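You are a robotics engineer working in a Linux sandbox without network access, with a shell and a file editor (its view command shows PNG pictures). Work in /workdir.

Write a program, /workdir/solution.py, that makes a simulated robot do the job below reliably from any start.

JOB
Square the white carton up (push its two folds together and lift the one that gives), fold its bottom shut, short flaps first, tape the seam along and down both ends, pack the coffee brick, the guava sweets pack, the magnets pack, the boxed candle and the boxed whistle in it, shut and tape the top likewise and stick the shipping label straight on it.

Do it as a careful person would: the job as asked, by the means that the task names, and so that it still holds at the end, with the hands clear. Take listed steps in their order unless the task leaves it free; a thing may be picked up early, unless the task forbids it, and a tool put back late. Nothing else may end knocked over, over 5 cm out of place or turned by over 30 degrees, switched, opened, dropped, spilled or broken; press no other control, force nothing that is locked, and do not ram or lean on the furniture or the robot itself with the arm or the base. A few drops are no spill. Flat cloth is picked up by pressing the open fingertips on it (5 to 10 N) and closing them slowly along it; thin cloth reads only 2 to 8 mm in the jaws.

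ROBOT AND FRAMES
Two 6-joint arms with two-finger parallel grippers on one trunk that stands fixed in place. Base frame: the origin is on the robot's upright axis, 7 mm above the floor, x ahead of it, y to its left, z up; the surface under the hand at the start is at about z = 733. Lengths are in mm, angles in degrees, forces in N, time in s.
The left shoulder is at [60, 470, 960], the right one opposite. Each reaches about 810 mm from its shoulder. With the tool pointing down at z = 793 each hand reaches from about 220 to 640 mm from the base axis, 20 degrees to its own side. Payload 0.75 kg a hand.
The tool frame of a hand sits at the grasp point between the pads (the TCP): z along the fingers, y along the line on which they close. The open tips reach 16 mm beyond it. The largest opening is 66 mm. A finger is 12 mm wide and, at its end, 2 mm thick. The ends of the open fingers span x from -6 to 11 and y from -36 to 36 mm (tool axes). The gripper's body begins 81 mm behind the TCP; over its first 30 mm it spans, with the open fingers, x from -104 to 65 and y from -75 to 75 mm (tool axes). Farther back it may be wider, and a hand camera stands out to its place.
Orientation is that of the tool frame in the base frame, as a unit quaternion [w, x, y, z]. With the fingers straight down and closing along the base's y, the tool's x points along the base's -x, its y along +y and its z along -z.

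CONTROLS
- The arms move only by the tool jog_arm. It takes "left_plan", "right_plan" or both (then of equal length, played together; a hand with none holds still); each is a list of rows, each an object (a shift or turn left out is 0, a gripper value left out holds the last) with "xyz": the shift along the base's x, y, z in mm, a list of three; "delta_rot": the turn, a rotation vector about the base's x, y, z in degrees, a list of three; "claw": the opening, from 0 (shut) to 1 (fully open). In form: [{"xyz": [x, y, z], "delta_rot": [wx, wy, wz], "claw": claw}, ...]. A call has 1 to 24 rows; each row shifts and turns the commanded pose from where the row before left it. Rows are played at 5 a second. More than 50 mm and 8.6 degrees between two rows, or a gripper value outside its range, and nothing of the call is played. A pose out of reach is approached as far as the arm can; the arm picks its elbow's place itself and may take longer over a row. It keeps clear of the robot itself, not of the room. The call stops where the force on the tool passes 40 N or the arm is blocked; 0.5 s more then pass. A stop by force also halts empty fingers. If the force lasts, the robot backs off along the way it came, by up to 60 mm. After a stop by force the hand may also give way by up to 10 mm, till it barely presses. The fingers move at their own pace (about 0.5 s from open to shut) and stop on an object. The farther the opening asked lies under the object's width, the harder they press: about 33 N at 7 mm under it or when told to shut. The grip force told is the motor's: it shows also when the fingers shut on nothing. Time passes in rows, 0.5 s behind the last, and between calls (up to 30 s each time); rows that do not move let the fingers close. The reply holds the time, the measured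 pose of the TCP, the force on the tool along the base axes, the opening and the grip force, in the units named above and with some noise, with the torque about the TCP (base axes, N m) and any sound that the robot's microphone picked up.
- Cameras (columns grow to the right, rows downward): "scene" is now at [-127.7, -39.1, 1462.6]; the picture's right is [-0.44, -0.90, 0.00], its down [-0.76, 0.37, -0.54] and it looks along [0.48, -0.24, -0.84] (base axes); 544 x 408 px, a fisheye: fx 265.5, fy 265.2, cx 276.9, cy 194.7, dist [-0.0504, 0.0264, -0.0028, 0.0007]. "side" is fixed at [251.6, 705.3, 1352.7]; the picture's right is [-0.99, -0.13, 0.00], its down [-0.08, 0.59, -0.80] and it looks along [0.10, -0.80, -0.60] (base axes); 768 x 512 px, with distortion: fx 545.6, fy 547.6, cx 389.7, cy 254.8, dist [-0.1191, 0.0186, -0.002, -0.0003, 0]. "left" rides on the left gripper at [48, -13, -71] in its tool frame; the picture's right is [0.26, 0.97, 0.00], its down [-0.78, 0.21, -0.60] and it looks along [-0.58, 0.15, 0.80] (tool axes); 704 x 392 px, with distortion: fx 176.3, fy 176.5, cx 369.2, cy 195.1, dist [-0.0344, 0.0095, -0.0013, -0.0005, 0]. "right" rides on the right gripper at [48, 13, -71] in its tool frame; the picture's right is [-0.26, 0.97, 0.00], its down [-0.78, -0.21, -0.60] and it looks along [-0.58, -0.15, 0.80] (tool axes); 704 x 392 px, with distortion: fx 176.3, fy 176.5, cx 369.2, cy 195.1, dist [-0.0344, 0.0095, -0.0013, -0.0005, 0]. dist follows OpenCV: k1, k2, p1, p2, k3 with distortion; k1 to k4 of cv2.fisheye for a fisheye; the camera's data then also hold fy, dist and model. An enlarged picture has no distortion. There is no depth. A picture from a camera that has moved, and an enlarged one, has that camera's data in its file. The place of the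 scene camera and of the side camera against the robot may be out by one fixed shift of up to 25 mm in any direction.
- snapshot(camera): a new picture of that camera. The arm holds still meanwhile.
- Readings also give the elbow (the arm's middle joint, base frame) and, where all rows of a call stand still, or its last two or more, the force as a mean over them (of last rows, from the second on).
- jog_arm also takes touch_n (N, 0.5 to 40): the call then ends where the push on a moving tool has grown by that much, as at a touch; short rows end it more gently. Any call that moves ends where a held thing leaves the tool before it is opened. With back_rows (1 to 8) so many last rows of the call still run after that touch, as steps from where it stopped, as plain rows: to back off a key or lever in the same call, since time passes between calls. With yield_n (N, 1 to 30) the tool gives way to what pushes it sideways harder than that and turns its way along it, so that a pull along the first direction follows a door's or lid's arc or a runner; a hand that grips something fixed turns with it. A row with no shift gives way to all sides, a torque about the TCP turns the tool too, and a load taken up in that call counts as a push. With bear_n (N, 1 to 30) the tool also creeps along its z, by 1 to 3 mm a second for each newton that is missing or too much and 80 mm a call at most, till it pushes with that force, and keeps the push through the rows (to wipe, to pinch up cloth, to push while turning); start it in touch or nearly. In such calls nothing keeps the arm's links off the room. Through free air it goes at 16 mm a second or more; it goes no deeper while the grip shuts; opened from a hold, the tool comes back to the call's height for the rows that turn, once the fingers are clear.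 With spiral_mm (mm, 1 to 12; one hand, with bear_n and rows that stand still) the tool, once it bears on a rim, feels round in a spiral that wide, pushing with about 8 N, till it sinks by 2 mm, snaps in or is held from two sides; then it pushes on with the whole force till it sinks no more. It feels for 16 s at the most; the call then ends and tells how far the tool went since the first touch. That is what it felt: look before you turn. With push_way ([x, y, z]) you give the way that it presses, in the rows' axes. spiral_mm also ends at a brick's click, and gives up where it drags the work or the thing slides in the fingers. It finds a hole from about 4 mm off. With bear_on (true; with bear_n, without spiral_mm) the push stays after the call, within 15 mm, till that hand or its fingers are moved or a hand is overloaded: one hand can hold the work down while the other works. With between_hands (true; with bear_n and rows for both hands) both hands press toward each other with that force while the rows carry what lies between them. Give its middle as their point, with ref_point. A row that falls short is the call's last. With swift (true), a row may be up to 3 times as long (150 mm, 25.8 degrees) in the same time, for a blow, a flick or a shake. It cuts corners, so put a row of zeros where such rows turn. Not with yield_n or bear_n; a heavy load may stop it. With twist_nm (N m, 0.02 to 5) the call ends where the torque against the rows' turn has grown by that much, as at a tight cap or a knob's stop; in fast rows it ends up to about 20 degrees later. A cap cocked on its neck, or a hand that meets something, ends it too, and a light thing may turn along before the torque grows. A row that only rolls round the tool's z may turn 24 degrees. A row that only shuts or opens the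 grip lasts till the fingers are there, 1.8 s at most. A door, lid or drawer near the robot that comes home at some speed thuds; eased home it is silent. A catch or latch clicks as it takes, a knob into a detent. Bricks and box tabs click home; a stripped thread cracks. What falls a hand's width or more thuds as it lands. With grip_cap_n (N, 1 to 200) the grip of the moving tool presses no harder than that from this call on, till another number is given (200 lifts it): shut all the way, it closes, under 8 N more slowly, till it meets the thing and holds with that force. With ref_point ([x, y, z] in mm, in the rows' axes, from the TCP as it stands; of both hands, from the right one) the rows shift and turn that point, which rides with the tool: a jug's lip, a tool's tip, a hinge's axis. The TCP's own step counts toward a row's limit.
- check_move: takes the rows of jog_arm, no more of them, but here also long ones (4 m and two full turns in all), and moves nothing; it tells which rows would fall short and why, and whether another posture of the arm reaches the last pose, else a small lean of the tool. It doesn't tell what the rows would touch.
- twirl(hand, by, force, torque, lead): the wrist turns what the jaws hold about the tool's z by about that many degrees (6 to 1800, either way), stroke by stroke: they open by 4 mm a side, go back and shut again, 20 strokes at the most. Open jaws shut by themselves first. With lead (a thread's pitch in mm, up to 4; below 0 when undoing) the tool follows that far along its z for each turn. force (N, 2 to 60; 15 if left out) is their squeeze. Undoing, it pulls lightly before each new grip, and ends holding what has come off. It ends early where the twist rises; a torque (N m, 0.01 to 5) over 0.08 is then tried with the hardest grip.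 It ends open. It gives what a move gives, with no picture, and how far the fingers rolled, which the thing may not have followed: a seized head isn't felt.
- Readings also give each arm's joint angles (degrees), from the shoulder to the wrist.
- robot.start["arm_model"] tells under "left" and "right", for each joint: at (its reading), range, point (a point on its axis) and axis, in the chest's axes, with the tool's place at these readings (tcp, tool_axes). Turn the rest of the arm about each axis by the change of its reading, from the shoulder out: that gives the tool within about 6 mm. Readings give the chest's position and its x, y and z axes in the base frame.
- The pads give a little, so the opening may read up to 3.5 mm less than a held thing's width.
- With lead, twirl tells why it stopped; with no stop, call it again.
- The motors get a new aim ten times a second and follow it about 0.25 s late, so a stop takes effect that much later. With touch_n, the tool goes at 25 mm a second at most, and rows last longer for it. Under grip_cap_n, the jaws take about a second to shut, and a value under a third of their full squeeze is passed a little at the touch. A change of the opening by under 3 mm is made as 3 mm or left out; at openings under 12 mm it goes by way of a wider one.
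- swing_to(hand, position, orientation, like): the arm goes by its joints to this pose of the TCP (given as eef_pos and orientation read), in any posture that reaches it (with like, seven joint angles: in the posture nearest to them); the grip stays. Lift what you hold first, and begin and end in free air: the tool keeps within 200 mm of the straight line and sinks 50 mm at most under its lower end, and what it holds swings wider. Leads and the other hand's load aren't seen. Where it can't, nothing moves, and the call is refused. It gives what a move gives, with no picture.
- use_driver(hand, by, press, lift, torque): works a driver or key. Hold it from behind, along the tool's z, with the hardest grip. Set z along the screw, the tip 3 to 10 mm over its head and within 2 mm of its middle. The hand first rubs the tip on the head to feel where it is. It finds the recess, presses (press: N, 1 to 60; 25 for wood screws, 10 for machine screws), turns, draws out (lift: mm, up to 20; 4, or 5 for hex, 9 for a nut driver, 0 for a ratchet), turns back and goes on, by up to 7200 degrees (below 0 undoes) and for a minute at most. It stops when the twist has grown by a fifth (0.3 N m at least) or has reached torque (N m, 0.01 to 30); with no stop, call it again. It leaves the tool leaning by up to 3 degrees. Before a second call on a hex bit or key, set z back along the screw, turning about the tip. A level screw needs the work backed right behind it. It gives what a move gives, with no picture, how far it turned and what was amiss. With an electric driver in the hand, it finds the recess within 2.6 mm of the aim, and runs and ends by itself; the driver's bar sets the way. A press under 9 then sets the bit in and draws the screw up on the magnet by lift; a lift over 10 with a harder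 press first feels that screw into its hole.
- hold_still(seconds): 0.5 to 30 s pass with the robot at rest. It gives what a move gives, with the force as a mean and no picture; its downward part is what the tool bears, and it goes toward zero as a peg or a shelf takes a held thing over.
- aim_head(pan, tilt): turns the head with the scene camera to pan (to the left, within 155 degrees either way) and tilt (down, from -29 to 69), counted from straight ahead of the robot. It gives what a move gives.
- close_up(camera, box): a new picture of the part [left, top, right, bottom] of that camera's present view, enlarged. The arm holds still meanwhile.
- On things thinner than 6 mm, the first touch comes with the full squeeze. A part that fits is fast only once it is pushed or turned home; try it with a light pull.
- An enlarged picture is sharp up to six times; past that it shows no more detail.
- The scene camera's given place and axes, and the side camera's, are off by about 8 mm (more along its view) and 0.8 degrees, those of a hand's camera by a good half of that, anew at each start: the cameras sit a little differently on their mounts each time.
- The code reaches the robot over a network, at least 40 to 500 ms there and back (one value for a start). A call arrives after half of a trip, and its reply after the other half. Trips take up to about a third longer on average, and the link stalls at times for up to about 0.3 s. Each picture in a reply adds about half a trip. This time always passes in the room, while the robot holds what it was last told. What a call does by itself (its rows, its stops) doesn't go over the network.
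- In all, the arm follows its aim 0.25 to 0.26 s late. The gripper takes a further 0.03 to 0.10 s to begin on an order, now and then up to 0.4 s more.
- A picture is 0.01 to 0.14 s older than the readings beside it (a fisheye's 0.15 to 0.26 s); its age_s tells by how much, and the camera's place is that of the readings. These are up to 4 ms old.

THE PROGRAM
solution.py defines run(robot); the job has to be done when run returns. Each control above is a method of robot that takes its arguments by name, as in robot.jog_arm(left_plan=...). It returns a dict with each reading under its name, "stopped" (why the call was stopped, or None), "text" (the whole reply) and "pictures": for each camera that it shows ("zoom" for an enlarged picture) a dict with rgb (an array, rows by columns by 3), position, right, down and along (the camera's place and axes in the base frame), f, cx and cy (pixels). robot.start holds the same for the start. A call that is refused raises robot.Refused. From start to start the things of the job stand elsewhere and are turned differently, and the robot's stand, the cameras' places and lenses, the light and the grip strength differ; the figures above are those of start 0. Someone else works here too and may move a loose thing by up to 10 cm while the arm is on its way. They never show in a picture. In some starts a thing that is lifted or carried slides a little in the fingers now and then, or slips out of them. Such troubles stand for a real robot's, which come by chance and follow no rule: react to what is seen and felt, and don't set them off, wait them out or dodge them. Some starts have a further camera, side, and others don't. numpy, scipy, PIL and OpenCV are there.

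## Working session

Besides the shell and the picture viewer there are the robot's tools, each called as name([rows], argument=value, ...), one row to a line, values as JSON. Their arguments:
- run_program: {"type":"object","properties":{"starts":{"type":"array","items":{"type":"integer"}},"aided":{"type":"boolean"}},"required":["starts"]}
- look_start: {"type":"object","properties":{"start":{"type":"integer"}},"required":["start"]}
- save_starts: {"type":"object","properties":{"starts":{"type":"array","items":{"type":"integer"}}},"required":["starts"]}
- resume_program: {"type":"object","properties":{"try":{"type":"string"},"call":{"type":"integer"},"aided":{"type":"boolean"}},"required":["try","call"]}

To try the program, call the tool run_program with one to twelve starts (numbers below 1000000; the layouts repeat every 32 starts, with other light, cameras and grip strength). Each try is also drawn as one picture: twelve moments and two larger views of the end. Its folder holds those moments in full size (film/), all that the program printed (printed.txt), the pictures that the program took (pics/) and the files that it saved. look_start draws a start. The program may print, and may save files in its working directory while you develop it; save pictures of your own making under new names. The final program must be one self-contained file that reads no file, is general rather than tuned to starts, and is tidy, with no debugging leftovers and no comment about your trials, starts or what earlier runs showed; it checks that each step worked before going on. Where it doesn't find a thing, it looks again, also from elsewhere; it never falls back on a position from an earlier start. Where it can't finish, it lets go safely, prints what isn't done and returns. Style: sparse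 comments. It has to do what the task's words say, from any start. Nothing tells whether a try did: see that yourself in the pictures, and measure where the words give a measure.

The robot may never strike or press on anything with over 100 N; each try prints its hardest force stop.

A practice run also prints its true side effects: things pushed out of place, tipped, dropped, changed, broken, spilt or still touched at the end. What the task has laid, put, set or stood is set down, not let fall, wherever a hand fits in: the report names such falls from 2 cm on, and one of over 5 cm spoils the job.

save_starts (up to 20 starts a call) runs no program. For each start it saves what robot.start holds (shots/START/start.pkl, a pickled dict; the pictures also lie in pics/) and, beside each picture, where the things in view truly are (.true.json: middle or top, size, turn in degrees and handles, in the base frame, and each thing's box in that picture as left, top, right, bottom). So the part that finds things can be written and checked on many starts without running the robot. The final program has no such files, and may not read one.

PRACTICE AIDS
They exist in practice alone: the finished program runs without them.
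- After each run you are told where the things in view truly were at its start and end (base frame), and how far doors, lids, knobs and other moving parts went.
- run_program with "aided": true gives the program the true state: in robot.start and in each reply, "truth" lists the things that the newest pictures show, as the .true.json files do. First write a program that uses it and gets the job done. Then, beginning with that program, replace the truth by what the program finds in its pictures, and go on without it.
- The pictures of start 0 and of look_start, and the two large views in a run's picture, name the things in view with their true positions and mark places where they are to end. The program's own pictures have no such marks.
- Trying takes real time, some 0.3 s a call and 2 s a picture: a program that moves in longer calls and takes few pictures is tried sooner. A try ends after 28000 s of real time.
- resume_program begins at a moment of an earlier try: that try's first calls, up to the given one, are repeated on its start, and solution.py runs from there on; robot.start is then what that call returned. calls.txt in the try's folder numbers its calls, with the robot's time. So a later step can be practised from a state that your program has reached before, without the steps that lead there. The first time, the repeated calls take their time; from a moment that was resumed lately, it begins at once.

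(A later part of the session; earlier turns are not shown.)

```bash
cd /workdir && cat src/e_room.py src/l_places.py src/m_job.py
```

```text
# ---------------------------------------------------------------- shapes and free paths

FINGER = np.array([(3.3 - 3.3 * k + s * (2.5 + 13.5 * k), 1 + 15 * k, 14 - 64 * k, 2.2 + 8.3 * k)
                   for k in (0, 0.1, 0.22, 0.38, 0.56, 0.77, 1) for s in (-1, 1)] + [(-9, 17, -68, 12), (9, 17, -68, 12)])
PALM = np.array([(0, y, -90, 19) for y in (-62, -38, -13, 13, 38, 62)]
                + [(-12, 0, -115, 33), (-52, 0, -128, 18), (-89, 0, -119, 30), (0, 0, -160, 36), (0, 0, -200, 40)])
LENS = np.array([(53, -13, -85, 13), (32, -8, -88, 9)])
PLATFORM = (pose([-70, 0, 803]), vec(500, 1400, 60))


def arm_spheres(arm, q, width, bare=False):
    """Centres and radii of spheres that cover the arm, its hand and what it holds, for each row of joints."""
    _, elbow, _, wrist, T = arm.chain(np.atleast_2d(q))
    finger = FINGER + [0, width / 2, 0, 0]
    hand = np.vstack([finger, finger * [1, -1, 1, 1], PALM, LENS * [1, arm.side, 1, 1], Arm.held if bare else arm.held])
    links = np.r_[np.linspace(wrist, elbow, 8)[1:], np.linspace(elbow, arm.shoulder, 6)[1:4]].swapaxes(0, 1)
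    centres = hand[:, :3] @ T[:, :3, :3].swapaxes(1, 2) + T[:, None, :3, 3]
    return np.hstack([centres, links]), np.r_[hand[:, 3], [38] * 4, [50] * 6]


def gaps(centres, radii, boxes):
    """Distance of each sphere from the nearest box (pose, size), as far as it matters."""
    points, least = centres.reshape(-1, 3), np.full(centres.size // 3, 110.0)
    for T, size in boxes:
        near = ((points - T[:3, 3]) ** 2) @ np.ones(3) < (norm(size) / 2 + 110) ** 2
        d = np.abs(T[:3, :3].T @ (points[near] - T[:3, 3]).T) - size[:, None] / 2
        least[near] = np.minimum(least[near], norm(np.maximum(d, 0), axis=0) + np.minimum(d.max(0), 0))
    return least.reshape(centres.shape[:-1]) - radii


def lowest(boxes):
    return min(apply(T, box_corners(size))[:, 2].min() for T, size in boxes)


def gap_between(a, b):
    """The least distance of two sets of spheres, row by row."""
    squares = (a[0] ** 2).sum(2)[:, :, None] + (b[0] ** 2).sum(2)[:, None] - 2 * a[0] @ b[0].swapaxes(1, 2)
    return (np.sqrt(np.abs(squares)) - a[1][:, None] - b[1]).min((1, 2))


HALF_LENGTH, HALF_WIDTH, HALF_HEIGHT, FLAP, BOARD = 122.0, 87.0, 50.5, 86.5, 4.0


def hinge(k, end=1, skew=0):
    """Frame of a flap's hinge in the carton's (x along, z to the upper end): x out of the wall, z along the unfolded flap.

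    Flaps 0 and 2 are the short ones. The carton is square at a skew of 0 and flat at 88."""
    if k % 2:
        wall = pose((2 - k) * (rz(-skew) @ vec(0, HALF_WIDTH - 2, 0) + 2 * Y), rz(90 * k))
    else:
        wall = pose((1 - k) * HALF_LENGTH * X, rz(90 * k - skew))
    return wall @ pose(R=rx(90 - 90 * end)) @ pose((HALF_HEIGHT if k % 2 else HALF_HEIGHT - BOARD) * Z)


def carton_boxes(C, upper=(0, 0, 0, 0), lower=(0, 0, 0, 0), skew=0):
    boxes = []
    for k in range(4):
        span = 2 * (HALF_LENGTH if k % 2 else HALF_WIDTH) - BOARD
        top = hinge(k, 1, skew)
        boxes.append((C @ top @ pose(-top[2, 3] * Z), vec(BOARD, span + 2 * BOARD, 2 * top[2, 3])))
        for end, folds in ((1, upper), (-1, lower)):
            boxes.append((C @ hinge(k, end, skew) @ pose(R=ry(-folds[k])) @ pose(FLAP / 2 * Z), vec(BOARD, span, FLAP)))
    return boxes


def pointing(head, pitch, roll=0):
    """Tool axes for fingers that point along a heading and down by a pitch; unrolled, the small camera is below."""
    return rz(head) @ ry(90 + pitch) @ rz(roll)


def fingertip(point, R, y=0.0):
    return pose(point, R) @ pose([-3.3, -y, -TIP])


def backed(T, by):
    return T @ pose([0, 0, -by])


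def from_above(T, height):
    return [shifted(T, height * Z), T]


def joint_distance(a, b):
    return norm((a - b) * vec(1.3, 1.3, 1.2, 0.8, 0.8, 0.7), axis=-1)


def free_path(arm, goal, boxes, other, width, margin=25.0):
    """Corners of a path by the joints that keeps clear of the boxes and of the other arm's spheres."""

    def clearance(q):
        spheres = arm_spheres(arm, q, width)
        return np.minimum(gaps(*spheres, boxes).min(1), gap_between(spheres, other))

    def clear(a, b):
        line = np.array(joint_line(a, b, 2))
        needed = np.minimum(margin, np.min([c - 3 + joint_distance(line, end) for end, c in ends], 0))
        return all(np.all(clearance(line[::k]) > needed[::k]) for k in (8, 1))

    def near(q):
        if random.random() < 0.5:
            return q + random.normal(size=6) * vec(15, 12, 15, 30, 25, 30) + random.random() * (PARKED - q) * [0.5, 1, 1, 0, 0, 0]
        T = arm.forward(q)
        away = random.uniform(0, 130) * Z - random.uniform(0, 110) * T[:3, 2] + random.normal(size=3) * 12
        path = arm.track(between(T, shifted(T, away)), q)
        return q if path is None else path[-1]

    random = np.random.default_rng(0)
    ends = [(q, clearance(q)) for q in (arm.aim, goal)]
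    trees = [[arm.aim]], [[goal]]
    for k in range(500):
        mine, theirs = trees[k % 2], trees[1 - k % 2]
        path = mine[random.integers(len(mine))]
        q = near(path[-1]) if k else arm.aim
        if k and not (arm.allows(q) and abs(q[4]) > 20 and clear(path[-1], q)):
            continue
        mine.append(path + [q])
        for rest in sorted(theirs, key=lambda p: joint_distance(p[-1], q))[:3]:
            if clear(q, rest[-1]):
                found, corners = (mine[-1] + rest[::-1])[::1 - 2 * (k % 2)], []
                while len(found) > 1:
                    found = found[next(i for i in range(len(found) - 1, 0, -1) if i == 1 or clear(found[0], found[i])):]
                    corners.append(found[0])
                return corners
    return None


def travel(body, boxes, *goals):
    """Takes arms to (arm, joints, opening) through free air, together where they do not meet."""
    for order in (goals, goals[::-1]):
        at = {a: (a.aim, a.width) for a in body.arms}
        strokes = []
        for arm, goal, width in order:
            widest = max(arm.width, width or 0)
            corners = free_path(arm, goal, boxes, arm_spheres(body.other(arm), *at[body.other(arm)]), widest)
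            if corners is None:
                break
            rows = [q for a, b in zip([arm.aim] + corners, corners) for q in joint_line(a, b, 6.5) + [b]]
            late = np.linspace(-1, 2, len(rows)) > 0
            strokes.append(Stroke(arm, rows, None if width is None else np.where(late, width, arm.opening)))
            at[arm] = goal, widest
        else:
            break
    else:
        raise Failed("no free way for the " + " and ".join(g[0].name for g in goals) + " arm")
    flips = any(s.arm.aim[4] * q[4] < 0 for s in strokes for q in s.joints)
    if len(strokes) == 2 and not flips and all(
            gap_between(*[arm_spheres(s.arm, s.joints[min(i, len(s.joints) - 1)], OPENING) for s in strokes])[0] > 50
            for i in range(max(len(s.joints) for s in strokes))):
        body.play(*strokes)
        return
    for s in strokes:
        bends = [np.sign(q[4]) * (abs(q[4]) > 14 or q is s.joints[-1]) for q in s.joints]
        for bend, rows in itertools.groupby(range(len(bends)), bends.__getitem__):
            rows = list(rows)
            if bend * s.arm.aim[4] < 0:
                body.swing(s.arm, s.joints[rows[0]])
            if bend:
                body.play(Stroke(s.arm, [s.joints[i] for i in rows], None if s.widths is None else s.widths[rows]))


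def entry(arm, poses):
    """Joints at the first of these poses from which the arm can follow them all, or None."""
    path = [poses[0]] + through(poses)
    tracks = [np.array(t) for t in (arm.track(path, q) for q in arm.postures(poses[0])) if t is not None]

    def cost(t):
        return joint_distance(t[0], arm.aim) + 20 * max(0, np.abs(t[:, [3, 5]]).max() - 155)

    return min(tracks, key=cost)[0] if tracks else None


def ease(arm, joints, boxes, width, others=(), touching=()):
    """Scores a path: clear of boxes, the other arm's spheres, the joints' limits and the straight wrist.

    The fingertips may meet the `touching` boxes."""
    some = joints[np.unique(np.linspace(0, len(joints) - 1, 9).astype(int))]
    centres, radii = arm_spheres(arm, some, width)
    clear = min(15, gaps(centres, radii, boxes).min(), gaps(centres[:, radii > 8], radii[radii > 8], touching).min(),
                *[gap_between((centres, radii), other).min() - 5 for other in others])
    if gaps(centres, radii, [PLATFORM]).min() < 30:  # the robot keeps off its platform by the motors' readings
        clear = min(clear, gaps(*arm_spheres(arm, some - arm.error, width, bare=True), [PLATFORM]).min() + 2)
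    read = joints - arm.error
    room = np.minimum(read - JOINT_MIN - [0, 0, 5, 0, 0, 0], JOINT_MAX - read).min()
    straight = np.abs(joints[:, 4]).min()
    return (clear + 0.6 * min(room - 12, 0) + 0.6 * min(straight - 22, 0) - 3 * (joints[0, 4] * arm.aim[4] < 0)
            - 0.01 * joint_distance(joints[0], arm.aim))


def ranked(arm, plan, choices, *surroundings, **more):
    """Score, arguments and first joints of each way to follow the poses that plan() gives, the easiest first."""
    found = []
    for choice in itertools.product(*choices):
        poses = plan(*choice)
        for q in arm.postures(poses[0]):
            joints = arm.track([poses[0]] + through(poses, 50, 12), q)
            if joints is not None:
                found.append((ease(arm, joints, *surroundings, **more), choice, q))
    return sorted(found, key=lambda f: -f[0])


def easiest(arm, plan, choices, *surroundings, **more):
    found = ranked(arm, plan, choices, *surroundings, **more)
    if not found:
        raise Failed(f"the {arm.name} arm does not reach")
    score, choice, q = found[0]
    log("easiest", arm.name, choice, score, ii(q), worst(arm, arm.track(plan(*choice)[:1] + through(plan(*choice), 50, 12), q), *surroundings[:2]))
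    return choice, q
# ---------------------------------------------------------------- where the work is done


def patch(job, place, length, depth, middle=(0, 0)):
    """A box on the table, around or beside the carton's place (x, y, heading)."""
    return carton_pose(*place[:2], job.table + 15, place[2]) @ pose([*middle, 0]), vec(length, depth, 400)


def distance_between(box, boxes):
    T, size = box
    grid = [np.linspace(-s / 2, s / 2, int(s / 12) + 2) for s in size[:2]]
    return gaps(apply(T, list(itertools.product(*grid, [0]))), 0, boxes).min()


def squaring_area(job, place):
    """What the flat carton sweeps on its way to a place, and the room for the fingers at its folds."""
    return ([patch(job, at, 420, 274) for at in np.linspace(place_of(job.carton), place, 4)[1:-1]]
            + [patch(job, place, 440, 294), patch(job, place, 540, 80, (-10, 0))])


def choose_places(job):
    """The arms serve the carton only near these places; of them the ones with most room are taken."""
    fixtures = job.fixtures()

    def footing(place, length, depth):
        T, size = patch(job, place, length, depth)
        return min(job.inland(apply(T, box_corners(size))).min(), 0)

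    def for_squaring(place):
        area = squaring_area(job, place)
        room = min(distance_between(box, area) for box in fixtures)
        moves = sum(distance_between(box, area) < 0 for box in job.things.values())
        return min(room, 8) + 2 * min(room, 0) + footing(place, 480, 40) - 3 * moves - distance_from(job.carton, place) / 25

    def for_work(place):
        area = [patch(job, place, 250, 180), patch(job, place, 110, 80, (-175, 0))]
        room = min(distance_between(box, area) for box in fixtures)
        return min(room, 30) + min(room, 12) + footing(place, 220, 150) - abs(place[0] - 365) / 8 - abs(place[1] + 140) / 5

    def for_packing(place):
        room = min(distance_between(box, [patch(job, place, 250, 180)]) for box in fixtures)
        return min(room, 60) + footing(place, 240, 200) - abs(place[0] - 335) / 5

    grid = itertools.product
    job.places = {
        "squaring": max([(least + more, y, head) for (least, head), more, y in
                         grid([(378, 74), (366, 78), (384, 82), (404, 86)], (0, 15, 30, 50), range(-200, 21, 20))], key=for_squaring),
        "work": max([(x, y, 108 + (y + 140) / 7) for x, y in grid(range(315, 396, 10), range(-170, -104, 10))], key=for_work),
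        "packing": max([(x, 15 + (x - 335) * 0.6, 97) for x in range(315, 396, 10)], key=for_packing)}
# ---------------------------------------------------------------- what is known of the work


class Job:
    def __init__(self, body, table):
        self.body, self.table = body, table
        self.top = self.carton = self.gun = self.gun_home = self.label = self.carried = None
        self.skew, self.upper, self.lower = FLAT, np.zeros(4), np.zeros(4)
        self.things, self.packed, self.places = {}, {}, {}
        self.platform, self.leaflet, self.overview = PLATFORM, [], []

    @property
    def lid(self):
        """The frame of the shut upper face: x to the left end, y toward the robot."""
        return self.carton @ pose([0, 0, HALF_HEIGHT + BOARD / 2])

    def furniture(self):
        return [(pose([600, 0, self.table - 50]), vec(1200, 2000, 100)), self.platform]

    def fixtures(self, *without):
        boxes = list(self.leaflet)
        if self.label is not None and "label" not in without:
            boxes.append((self.label @ pose([14, 0, -37]), vec(144, 120, 76)))
        if self.gun is not None and "tape gun" not in without:
            boxes += [(self.gun @ pose(middle), vec(*size)) for middle, size in GUN_BOXES]
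        return boxes

    def room(self, *without):
        boxes = self.furniture() + self.fixtures(*without) + [box for name, box in self.things.items() if name not in without]
        if self.carton is not None and "carton" not in without:
            boxes += carton_boxes(self.carton, self.upper, self.lower, self.skew)
        return boxes

    def inland(self, points):
        """How far these points lie within the table's edge."""
        return (self.top[1] / 2 - np.abs(apply(inv(self.top[0]), points)[..., :2])).min(-1)

    def fly(self, *goals, without=()):
        """Takes arms to (arm, joints or the poses to follow next, opening) through free air."""
        goals = [(arm, entry(arm, to) if isinstance(to, list) else to, width) for arm, to, width in goals]
        for arm, q, _ in goals:
            if q is None:
                raise Failed(f"the {arm.name} arm does not reach")
        self.overview = []
        travel(self.body, self.room(*without), *goals)

    def park(self, *arms):
        away = [(arm, PARKED, OPENING) for arm in arms or self.body.arms if joint_distance(arm.aim, PARKED) > 10 and not len(arm.held)]
        if away:
            self.fly(*away)

    def look(self, camera, name=None, points=None):
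        """A picture, enlarged around the points if they are far, with all that may hide the named thing in it."""
        body = self.body
        wide = points is None or camera != "scene" and norm(points.mean(0) - getattr(body, camera).pose[:3, 3]) < 180
        picture = body.snapshot(camera) if wide else body.close_up(camera, points)
        picture.balanced = np.float32(picture.rgb * body.balance[camera])
        centres, radii = zip(*[arm_spheres(arm, arm.q, arm.width, bare=True) for arm in body.arms])
        picture.spheres = np.hstack(centres)[0], np.hstack(radii)
        picture.boxes = [(self.platform[0], self.platform[1] + 4)] + (self.room(name)[2:] if name else [])
        return picture

    def whole_table(self):
        self.overview = self.overview or [self.look("scene", None, part + self.table * Z) for part in TABLE_PARTS]
        return self.overview

    def likely(self, name, height, outlines, turns, pictures):
        plan = Plan(self.table + height, cell=4.0)
        free = np.minimum(self.inland(plan.points) + 25, gaps(plan.points, 0, self.fixtures(name))) > 12
        return candidates(pictures, plan, outlines, turns, 3, free)

    def seek(self, name, span, refine, expected, guesses=None, hands=()):
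        """What refine(pictures, pose) finds at the expected pose, or else at one of the guesses for the whole table."""
        def closely(poses, cameras, least):
            for T in poses:
                *state, found, seen = refine([self.look(camera, name, apply(T, span)) for camera in cameras], T)
                if sure(found, seen, least):
                    return state

        state = expected is not None and closely([expected], ["scene"] + [arm.name for arm in hands], 14)
        for cameras in ["scene"], ["scene", "left", "right"]:
            if guesses and not state:
                self.park()
                state = closely(guesses(self.whole_table() + [self.look(camera) for camera in cameras[1:]]), cameras, 27)
        if not state:
            raise Failed(f"the {name} is not to be seen")
        return state

    def see_carton(self, *hands, anywhere=False):
        def refine(pictures, C):
            return fit_carton(pictures, C, self.skew, self.upper, self.lower)

        def guesses(pictures):
            if self.carton is None:
                outline = {"white": rectangle((414, 270))}
                return [T @ pose(R=rx(-90)) for T in self.likely("carton", 7, outline, range(45, 136, 5), pictures)]
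            C, self.skew, self.upper = search_carton(pictures, self.carton, self.skew, self.upper, self.lower)
            return [C]

        shapes = carton_boxes(np.eye(4), self.upper, self.lower, self.skew) + anywhere * carton_boxes(np.eye(4), skew=50)
        span = np.vstack([apply(T, box_corners(size + 50)) for T, size in shapes])
        if self.carton is not None:
            self.carton = shifted(self.carton, (self.table - lowest(carton_boxes(self.carton, self.upper * 0, self.lower, self.skew))) * Z)
        self.carton, self.skew, self.upper = self.seek("carton", span, refine, self.carton, anywhere and guesses, hands)
        return self.carton

    def see_gun(self, *hands, anywhere=False):
        def guesses(pictures):
            parts = {"red": rectangle((136, 40), (-88, -17)), "not wood": circle(36, 8, 64)}
            return [shifted(T, -32 * Z) for T in self.likely("tape gun", 32, parts, range(0, 360, 10), pictures)]

        refine = partial(fit_pose, solids=GUN_SOLIDS, spread=on_table(12, 6))
        self.gun, = self.seek("tape gun", GUN_SPAN, refine, self.gun, anywhere and guesses, hands)
        return self.gun

    def see_label(self, *hands, anywhere=False):
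        def guesses(pictures):
            feeder = {"black": rectangle((200, 140))}
            return [T @ pose([-20, 0, 37]) for T in self.likely("label", 38, feeder, range(-60, 61, 10), pictures)]

        refine = partial(fit_pose, solids=LABEL_SOLIDS, spread=on_table(14, 10))
        self.label, = self.seek("label", box_corners([220, 190, 0]), refine, self.label, anywhere and guesses, hands)
        return self.label

    def see_thing(self, name, *hands, anywhere=False):
        size, colour = vec(*THINGS[name][0]), THINGS[name][1]
        place, known = self.things.get(name, (None, size))

        def refine(pictures, T):
            sides = [size] + [size[[0, 2, 1]]] * int(size[1] > size[2] + 5)
            lies = itertools.product(sides, (0, -35, 35, 90)) if anywhere else [(known, 0)]
            return best_fit((size, *fit_pose(pictures, self.resting(T @ pose(R=rz(turn)), size), [block(size, colour, piece=12)],
                                             on_table(10, 14))) for size, turn in lies)

        guesses = partial(self.likely, name, size[2] / 2, {colour: rectangle(size + 20)}, range(0, 180, 15))
        self.things[name] = tuple(self.seek(name, box_corners([180, 180, 40]), refine, place, anywhere and guesses, hands)[::-1])
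        return self.things[name]

    def resting(self, T, size):
        """This pose at the height at which a thing lies there, on the table or on the flat carton."""
        raised = self.skew > 75 and np.all(np.abs(apply(inv(self.carton), T[:3, 3]))[::2] < [207, 135])
        return pose([*T[:2, 3], self.table + 11 * raised + size[2] / 2], T[:3, :3])

    def see_held(self, name, arm, grip):
        """The grip that the hand truly has on a thing."""
        size = self.things[name][1]
        askew = np.clip(3 * (arm.width - size[1]), 1.5, 14)
        refine = partial(fit_pose, solids=[block(size, THINGS[name][1], piece=12)], spread=(7, 1.5, 6, askew, 12, askew), pivot=grip)
        T, = self.seek(name, box_corners(size + 70), refine, arm.pose @ inv(grip), hands=[arm])
        return inv(T) @ arm.pose

    def see_held_gun(self, arm, grip, sags=(0,)):
        def refine(pictures, T):
            pivot = grip @ pose([3.5, 0, 6.6])
            return best_fit(fit_pose(pictures, T @ pivot @ pose(R=ry(-sag)) @ inv(pivot), GUN_SOLIDS, (6, 6, 6, 3, 6, 4), pivot)
                            for sag in sags)

        T, = self.seek("tape gun", GUN_SPAN, refine, arm.pose @ inv(grip))
        return inv(T) @ arm.pose

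    def see_held_label(self, grip):
        """The grip on the label as it will be once that lies flat."""
        pinch, right = pose(LABEL_PINCH), self.body.right

        def refine(pictures, hanging):
            def model(x, droop=LABEL_DROOP):
                return [right.pose @ inv(grip) @ pinch @ pose(x[:3], rz(x[3]) @ ry(droop + x[4]) @ rx(x[5])) @ inv(pinch)]
            x, found, seen = fit(pictures, LABEL_SOLIDS, model, (5, 10, 2, 8, 8, 2))
            return model(x * [1, 1, 0, 1, 0, 0], 0)[0], found, seen

        T, = self.seek("label", box_corners([170, 150, 70]) - 35 * Z, refine, right.pose @ inv(grip), hands=[right])
        return inv(T) @ right.pose

    def survey(self):
        wide = self.look("scene")
        self.platform = find_platform(self.whole_table())
        self.top = find_table(wide, self.table)
        self.leaflet = find_leaflet(wide, self.top[0])
        self.look_round()
        self.gun_home = self.gun

    def look_round(self):
        self.see_carton(anywhere=True)
        self.see_label(anywhere=True)
        if not any(arm.load for arm in self.body.arms):
            self.see_gun(anywhere=True)
        for name in THINGS:
            if name not in self.packed:
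                self.see_thing(name, anywhere=True)
```

```bash
cd /workdir && cat src/n_square.py src/o_carry.py src/p_flaps.py src/u_main.py
```

```text
# ---------------------------------------------------------------- squaring the carton up

FLAT = 88.0


def ground_frame(C, skew):
    """The middle of the wall that a lying carton rests on: x away from the robot, y to the left."""
    return C @ pose(hinge(1, 1, skew)[:3, 3] * [1, 1, 0] + BOARD / 2 * Y, np.stack([-Z, X, -Y], 1))


def fold_pin(y, z, lean=26):
    """The shut left fingers at the left fold."""
    return pose([0, y, z], rx(-lean) @ rz(-90) @ DOWN) @ pose([1.5, 0, -TIP])


def fold_hook(y, z):
    """The outer finger of the open right hand."""
    return fingertip([0, y, z], rx(22) @ DOWN, -33)


def tip_on_fold(angle):
    return fold_hook(-120 - 174 * cos(angle), 3.5 + 174 * sin(angle))


def astride_fold(angle, off=0):
    return fold_hook(-124 - off - 174 * cos(angle) + np.interp(angle, [2, 70, 90], [22, 7, 0]), max(4, 174 * sin(angle) - 19))


def lock_push(head, pitch, roll, height, fold, off=0):
    """The shut left fingers on the left bottom flap of the lying carton."""
    point = apply(inv(ground_frame(np.eye(4), 0)), on_flap(0, fold, (off, -height, 72)))
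    return fingertip(point, pointing(-head - (95 - fold) / 95 * (80 - head) / 2, pitch, roll))


LOCK_CHOICES = (40, 55, 70), (5, 20, 35), (-90, -60, -30, 0, 30, 60, 90), (-55, -25, 15)


def square_up(job):
    """Opens the flat carton, and creases its left bottom flap, which then keeps it square."""
    body, (left, right) = job.body, job.body.arms
    F = ground_frame(job.carton, job.skew)

    def pressure(angle, force):
        return force * F[:3, :3] @ vec(0, cos(angle), -sin(angle))

    def swing_up(way, start, end, rows, force, pinned=True):
        angles = np.linspace(start, end, rows)
        forces = [pressure(a * (0.415 if way is tip_on_fold else 1), force) for a in angles]
        strokes = [stroke(right, [F @ way(a) for a in angles], push=[pushing(f, (3, -33, TIP)) for f in forces])]
        if pinned:
            strokes.append(stroke(left, [F @ fold_pin(120, pin_height, np.interp(a, [45, 75], [26, 35])) for a in angles],
                                  push=[pushing(f * [-1, -1, 0] - 4 * Z) for f in forces]))
        body.play(*strokes)
        trace_square(job, F, end, tips())

    def tips():
        return apply(inv(F) @ left.pose, [-1.5, 0, TIP]), apply(inv(F) @ right.pose, [3.3, -33, TIP])

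    job.fly((left, [F @ fold_pin(132, 60), F @ fold_pin(116, 0)], 0),
            (right, [F @ T for T in (fold_hook(-325, 60 + 174 * cos(job.skew)), tip_on_fold(2), tip_on_fold(70), astride_fold(97))], OPENING))
    F = ground_frame(job.see_carton(), job.skew)
    body.lines((left, F @ fold_pin(134, 20)), (right, F @ fold_hook(-303, 18)), step=12)
    body.lines((left, F @ fold_pin(134, 7)), (right, F @ fold_hook(-303, 5)), step=4)
    body.touch_down(left, right)
    pin, hook = tips()
    F, pin_height = shifted(F, (hook[2] - 0.7) * Z), pin[2] - hook[2] + 0.7
    log("touch", pin[2], hook[2])
    body.lines((left, F @ fold_pin(134, pin_height)), (right, F @ fold_hook(-303, 8.5)), step=3, learn=False)
    body.settle(right, within=1)
    F = F @ pose([0, tips()[1][1] + 294, 0])
    body.line(left, F @ fold_pin(116, pin_height), step=4, push=pushing(pressure(0, -5) - 3 * Z))
    if job.skew > 75:
        for stage in (1.6, 1.6, 2, 17), (1.6, 14, 6, 17), (14, 35, 6, 10):
            swing_up(tip_on_fold, *stage)
        if norm(np.subtract(*tips())) < 381:
            raise Failed("the carton's fold slipped off the finger")
        swing_up(tip_on_fold, 35, 72, 8, 6)
        down = zip(np.linspace(70, 15, 10), np.linspace(0, -20, 10))
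        body.play(stroke(right, [F @ shifted(tip_on_fold(angle), off * Y) for angle, off in down]), learn=False)
        body.line(right, F @ astride_fold(14, 45), F @ astride_fold(12, 25), step=8)
    body.line(right, F @ astride_fold(12), step=5, learn=False)
    for stage in (12, 45, 10, 3), (45, 68, 7, 4), (68, 85, 6, 12):
        swing_up(astride_fold, *stage)
    body.line(left, F @ fold_pin(140, 30, 35), F @ fold_pin(185, 110, 35))
    job.skew = 5
    for force in (16, 20, 24):
        swing_up(astride_fold, 90 - job.skew, 96, 7, force, False)
        swing_up(astride_fold, 96, 91, 4, force, False)
        job.carton, job.skew = F @ inv(ground_frame(np.eye(4), 0)), 0
        F = ground_frame(job.see_carton(), job.skew)
        if abs(job.skew) < 5:
            break
    else:
        raise Failed("the carton did not come square")
    lock_square(job)
    body.line(right, F @ shifted(astride_fold(91), vec(0, -10, 15)), F @ shifted(astride_fold(91), vec(0, -40, 60)), step=10)
    job.see_carton()
    if abs(job.skew) > 12:
        raise Failed("the carton did not stay square")


def lock_square(job):
    body, left = job.body, job.body.left
    F, boxes = ground_frame(job.carton, job.skew), carton_boxes(job.carton)
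    choice, q = easiest(left, lambda *c: [F @ lock_push(*c, *at) for at in ((0, 30), (0,), (45,), (90,))], LOCK_CHOICES,
                        job.room("carton") + boxes[:1] + boxes[2:], 0)
    job.fly((left, q, 0))
    body.line(left, F @ lock_push(*choice, 0, 10))
    body.play(stroke(left, [F @ lock_push(*choice, fold) for fold in np.linspace(0, 90, 22)]), learn=False)
    trace_flaps(job, "lock")
    body.play(stroke(left, [F @ lock_push(*choice, fold, off) for fold, off in np.linspace((86, 8), (0, 30), 16)]), learn=False)
    job.upper[0] = 44
# ---------------------------------------------------------------- moving the carton

LYING, STANDING, UPRIGHT = HALF_WIDTH + BOARD / 2, HALF_HEIGHT + FLAP, HALF_HEIGHT + BOARD / 2


def carton_pose(x, y, z, head, roll=0):
    return pose([x, y, z], rz(head) @ rx(roll))


def place_of(C):
    return vec(*C[:2, 3], heading(C[:3, 0]))


def moved_to(C, place):
    return pose([*place[:2], C[2, 3]], rz(place[2] - heading(C[:3, 0])) @ C[:3, :3])


def distance_from(C, place):
    return norm(offset(C, moved_to(C, place)) * [1, 1, 0, 0, 0, 4])


def wall_grip(C, side, spot, turn, off=0):
    """Both fingertips on an end wall. They hold only when the fingers are nearly square to it."""
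    R = C[:3, :3] @ rx(turn) @ axes(-side * X, -side * Y)
    return fingertip(apply(C, [side * (HALF_LENGTH + BOARD + off), *spot]), R @ ry(-9 * R[2, 0]))


def carry_course(table, start, goal):
    height = table + 215
    corners = [start, [*start[:2], height, *start[3:]], [*goal[:2], height, *goal[3:]], goal + 15 * np.eye(5)[2], goal]
    course = [start]
    for a, b, pace in zip(corners, np.array(corners[1:]), (1, 1.4, 1, 0.25)):
        course += list(np.linspace(a, b, int(max(norm((b - a)[:3]) / 16, norm((b - a)[3:]) / 5) / pace) + 2)[1:])
    return [carton_pose(*state) for state in course]


def carry(job, goal, spot, opening):
    """Lifts the carton by its end walls and sets it down at goal (x, y, z, heading, roll)."""
    body, C = job.body, job.carton

    def plan():
        return carry_course(job.table, vec(*C[:3, 3], heading(C[:3, 0]), 90 * round(C[2, 1])), vec(*goal))

    def both(poses, offs=None):
        body.play(*[stroke(a, [wall_grip(T, a.side, spot, turns[a], off) for T in poses for off in offs or [0]],
                           push=None if offs else [pushing(-8 * a.side * T[:3, 0]) for T in poses]) for a in body.arms], learn=False)

    course, turns, entries = plan(), {}, []
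    for arm in body.arms:
        def way(turn):
            return [wall_grip(C, arm.side, spot, turn, 30)] + [wall_grip(T, arm.side, spot, turn) for T in course[::-3][::-1]]
        (turns[arm],), q = easiest(arm, way, [range(0, 360, 15)], job.room("carton"), opening)
        entries.append((arm, q, opening))
    job.fly(*entries)
    C = job.see_carton()
    course = plan()
    both([C], (30, 30))
    body.settle(*body.arms, within=2.5)
    both([C], (24, 18, 12, 8, 4, 0))
    both([C] + course)
    job.carton = course[-1]
    both(course[-1:], (0, 5, 12, 20, 30))


def stand_up(job):
    x, y, head = job.places["work"]
    if lying(job.carton):
        carry(job, [x, y, job.table + STANDING, head, 0], (8, 0), OPENING)
        job.see_carton(anywhere=True)


def turn_over(job):
    x, y, head = job.places["packing"]
    if not lying(job.carton) and not job.lower.any():
        carry(job, [x, y, job.table + LYING, head, -90], (-40, 5), 50)
        job.see_carton(anywhere=True)
    if lying(job.carton):
        carry(job, [x + 10, y, job.table + UPRIGHT, head, -180], (-40, -26), 50)
        job.carton, job.skew = job.carton @ pose(R=rx(180)), -job.skew
        job.upper, job.lower = np.zeros(4), np.full(4, 90.0)
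        job.see_carton(anywhere=True)


def rim_pinch(side, lean, turn, height=0):
    """The fingers on either face of an upright long flap, from above."""
    return fingertip([side * 80, side * HALF_WIDTH, STANDING - 28 + height], ry(side * lean) @ rz(turn) @ DOWN)


def drag_open_carton(job, place):
    body, C = job.body, job.carton
    holds, entries = {}, []
    for arm in body.arms:
        def way(*hold):
            return [C @ rim_pinch(arm.side, *hold, 50)] + [T @ rim_pinch(arm.side, *hold) for T in (C, moved_to(C, place))]
        hold, q = easiest(arm, way, [(15, 30, 45), (0, 180)], job.room("carton"), 50)
        holds[arm] = partial(rim_pinch, arm.side, *hold)
        entries.append((arm, q, 50))
    job.fly(*entries)
    C = job.see_carton()
    course = [C] + between(C, moved_to(C, place), 8, 1.5)
    body.lines(*[(a, C @ holds[a]()) for a in body.arms], step=12)
    body.play(*[Stroke(a, [a.aim] * 4, 0) for a in body.arms], learn=False, grip_cap_n=200)
    if min(a.width for a in body.arms) < 1:
        raise Failed("a hand missed the carton's flap")
    body.play(*[stroke(a, [T @ holds[a]() for T in course]) for a in body.arms], learn=False)
    job.carton = course[-1]
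    body.play(*[Stroke(a, [a.aim] * 3, 50) for a in body.arms], learn=False)
    body.lines(*[(a, job.carton @ holds[a](55)) for a in body.arms], step=15)


def slide_carton(job, place):
    """The hands press on the flat or the shut carton and take it along. It takes both to turn it."""
    body, C = job.body, job.carton
    height, force, half = (10, 12, 170) if job.skew > 45 else (2 * UPRIGHT, 16, 95)

    def way(along, turn, lean):
        press = fingertip([along, 0, 0], rz(turn) @ ry(lean) @ DOWN)
        start, end = [carton_pose(*at[:2], job.table + height, at[2]) @ press for at in (place_of(C), place)]
        return from_above(start, 45) + from_above(end, 45)[::-1]

    def best(arm, spots):
        ways = ranked(arm, way, (spots, range(0, 360, 45), (-10, 10)), job.room("carton")[1:], OPENING)
        return max(ways, key=lambda w: w[0] - abs(w[1][0] - spots[0]) / 15, default=[-99])

    ways = {a: best(a, a.side * half * vec(0.8, 1)) for a in body.arms if half > 150 and abs(place[2] - place_of(C)[2]) > 2}
    if not ways or min(w[0] for w in ways.values()) < 0:
        place = *place[:2], place_of(C)[2]
        ways = dict([max([(a, best(a, (0, -40, 40, -80, 80))) for a in body.arms], key=lambda w: w[1][0])])
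    if min(w[0] for w in ways.values()) < -5:
        raise Failed("no hand reaches to slide the carton")
    log("plan slide", [(a.name, w[:2]) for a, w in ways.items()])
    job.fly(*[(a, ways[a][2] if a in ways else PARKED, OPENING) for a in body.arms])
    C = job.see_carton()
    ways = {a: way(*w[1]) for a, w in ways.items()}
    body.lines(*[(a, w[1]) for a, w in ways.items()], step=10, learn=False)
    body.play(*[Stroke(a, [a.aim] * 2, push=pushing(-force * Z)) for a in ways])
    goals = {a: nudged(a.pose, offset(w[1], w[2])) for a, w in ways.items()}
    for _ in range(4):
        short = {a: offset(a.pose, goals[a]) * [1, 1, 0, 0, 0, 1] for a in ways}
        rows = int(max(map(norm, short.values())) / 7 + 0.5)
        paths = {a: a.track([nudged(a.target, short[a] * k) for k in np.linspace(0, 1, rows + 1)]) for a in ways}
        if not rows or any(path is None for path in paths.values()):
            break
        body.play(*[Stroke(a, paths[a], push=pushing(-force * Z)) for a in ways])
    job.carton = moved_to(C, place)
    body.lines(*[(a, w[3]) for a, w in ways.items()])


def bring(job, move, place, within):
    for _ in range(3):
        if distance_from(job.carton, place) <= within:
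            return
        move(job, place)
        job.see_carton(anywhere=True)
    if distance_from(job.carton, place) > 2 * within:
        raise Failed("the carton does not come to its place")
# ---------------------------------------------------------------- folding the upper flaps


def on_flap(k, fold, place, end=1):
    """A point in the carton's frame, given as (off the flap's outer face, along its hinge, from its hinge)."""
    return apply(hinge(k, end) @ pose(R=ry(-fold)), vec(*place) + BOARD / 2 * X)


def short_flap_push(side, lean, fold, off=0):
    point = on_flap(1 - side, fold, (off, -22 * side, np.interp(fold, [90, 110], [68, 76])))
    return fingertip(point, ry(side * lean) @ rx(-20) @ rz(-90) @ DOWN, 33 * side)


def left_flap_pull(fold, off=0):
    return fingertip(on_flap(0, fold, (off, -38, np.interp(fold, [40, 90], [70, 60]))), ry(-30) @ rx(-8) @ rz(-90) @ DOWN, 33)


def long_flap_pinch(side, fold, back=0):
    """The left hand takes the near long flap by its left edge, the right hand the far one by its right edge."""
    crease = pose([0, side * HALF_WIDTH, HALF_HEIGHT], rx(side * fold))
    return backed(crease @ fingertip([side * 88, 0, 60], pointing(90 + 90 * side, 10)), back)


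def near_flap_push(fold, off=0):
    return fingertip(on_flap(1, fold, (off, -60, 53)), pointing(180, 58), -33)


def crease_short_flaps(job):
    """Both at once, so that the carton stays where it is."""
    body = job.body
    ways = {a: [job.carton @ T for T in [shifted(short_flap_push(a.side, 28, 0, 15), 45 * Z), short_flap_push(a.side, 28, 0, 15)]
                + [short_flap_push(a.side, 28, fold) for fold in range(0, 95, 6)]] for a in body.arms}
    job.fly(*[(a, ways[a], OPENING) for a in body.arms])
    body.play(*[stroke(a, through(ways[a], 12) + between(ways[a][-1], shifted(ways[a][-1], 100 * Z))) for a in body.arms])
    job.upper[::2] = 47


def fold_flaps(job):
    """Folds the short flaps, then the long ones, and leaves them creased."""
    body, (left, right) = job.body, job.body.arms
    job.see_carton()
    if job.upper[0] < 38:
        crease_short_flaps(job)
        job.see_carton()
    C = job.carton
    near, far = partial(long_flap_pinch, 1), partial(long_flap_pinch, -1)
    right_flap_push = partial(short_flap_push, -1, 10)

    def sweep(arm, way, start, end, push=None):
        folds = np.linspace(start, end, int(abs(end - start) / 5.5) + 2)
        body.play(stroke(arm, [C @ way(a) for a in folds], push=push), learn=False)

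    def line(arm, *poses, **options):
        body.line(arm, *[C @ T for T in poses], **options)

    def fly(*goals):
        job.fly(*[(arm, [C @ T for T in poses], width) for arm, poses, width in goals])

    first = np.maximum(job.upper - [15, 0, 15, 0], 0)
    fly((right, [shifted(right_flap_push(first[2], 15), 45 * Z), right_flap_push(90), left_flap_pull(first[0], 14), left_flap_pull(95)], OPENING),
        (left, [near(first[1], 70), near(first[1]), near(35), near(70)], 50))
    line(left, near(first[1]), step=12)
    body.grip(left, 0, grip_cap_n=200)
    line(right, right_flap_push(first[2], 15), step=12)
    sweep(right, right_flap_push, first[2], 122)
    trace_flaps(job, "right")
    line(right, shifted(right_flap_push(122), 140 * Z), shifted(left_flap_pull(first[0], 14), 30 * Z), left_flap_pull(first[0], 14))
    sweep(right, left_flap_pull, first[0], 102)
    trace_flaps(job, "left")
    sweep(left, near, first[1], 36)
    line(right, shifted(left_flap_pull(95), vec(-20, -5, 60)), shifted(left_flap_pull(95), vec(-70, -10, 135)))
    sweep(left, near, 36, 70)
    trace_flaps(job, "near")
    job.upper[:3] = 80, 70, 90
    fly((right, [shifted(far(first[3], 20), 45 * Z), far(first[3]), far(35), far(70)], 50))
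    line(right, far(first[3]), step=12)
    body.grip(right, 0, grip_cap_n=200)
    sweep(right, far, first[3], 70)
    trace_flaps(job, "far")
    sweep(left, near, 70, 45)
    body.grip(left, 20)
    line(left, near(45, 70), step=12)
    job.upper[:] = 70, 35, 90, 70
    fly((left, [near_flap_push(30, 25), near_flap_push(30), near_flap_push(60), near_flap_push(90)], OPENING))
    line(left, near_flap_push(30, 5), step=10)
    sweep(left, near_flap_push, 30, 68)
    body.grip(right, 14)
    line(right, far(70, 70), step=12)
    sweep(left, near_flap_push, 68, 90, pushing(-12 * Z))
    trace_flaps(job, "shut")
    line(left, shifted(near_flap_push(90), 100 * Z), step=15)
    job.upper[:] = 75, 50, 90, 50
# ---------------------------------------------------------------- the job


def open_carton(job):
    bring(job, slide_carton, job.places["squaring"], 16)
    square_up(job)


def shut_flaps(job):
    bring(job, drag_open_carton, job.places["work"], 14)
    fold_flaps(job)


def tape_seam(job):
    left, right = job.body.arms
    if job.gun is not None:
        pick_gun(job)
    if right.load and right.width > DEEP_WIDTH:
        pass_gun(job)
    if left.load:
        take_gun_deep(job)
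    lay_tape(job)


def fill(job):
    bring(job, drag_open_carton, job.places["packing"], 35)
    while job.things:
        pack_one(job)


STEPS = [("room", make_room), ("square", open_carton), ("stand", stand_up), ("fold1", shut_flaps), ("tape1", tape_seam),
         ("back1", return_gun), ("flip", turn_over), ("pack", fill), ("fold2", shut_flaps), ("tape2", tape_seam), ("back2", return_gun),
         ("label", stick_label)]


def let_go(job):
    """Frees the hands that hold nothing aloft, and backs them off."""
    body = job.body
    body.call("hold_still", seconds=1)
    for arm in body.arms:
        if arm.width < 6 or arm.opening > 0:
            arm.held, arm.load = Arm.held, None
        if not len(arm.held) and joint_distance(arm.aim, PARKED) > 10:
            body.grip(arm, min(arm.width + 12, OPENING))
            for T in backed(arm.target, 60), shifted(arm.target, 60 * Z):
                with suppress(Failed):
                    body.line(arm, T, step=12)
                    break


def recover(job):
    let_go(job)
    if job.carried and len(job.carried[1].held):
        put(job, *job.carried, job.things[job.carried[0]][0], 70)
    job.carried = None
    job.park()
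    job.look_round()


def attempt(job, step, tries=5):
    for k in range(tries):
        try:
            if k:
                recover(job)
            return step(job)
        except (Failed, job.body.robot.Refused) as trouble:
            log("TROUBLE", trouble, where(trouble))
            if k == tries - 1:
                raise
```

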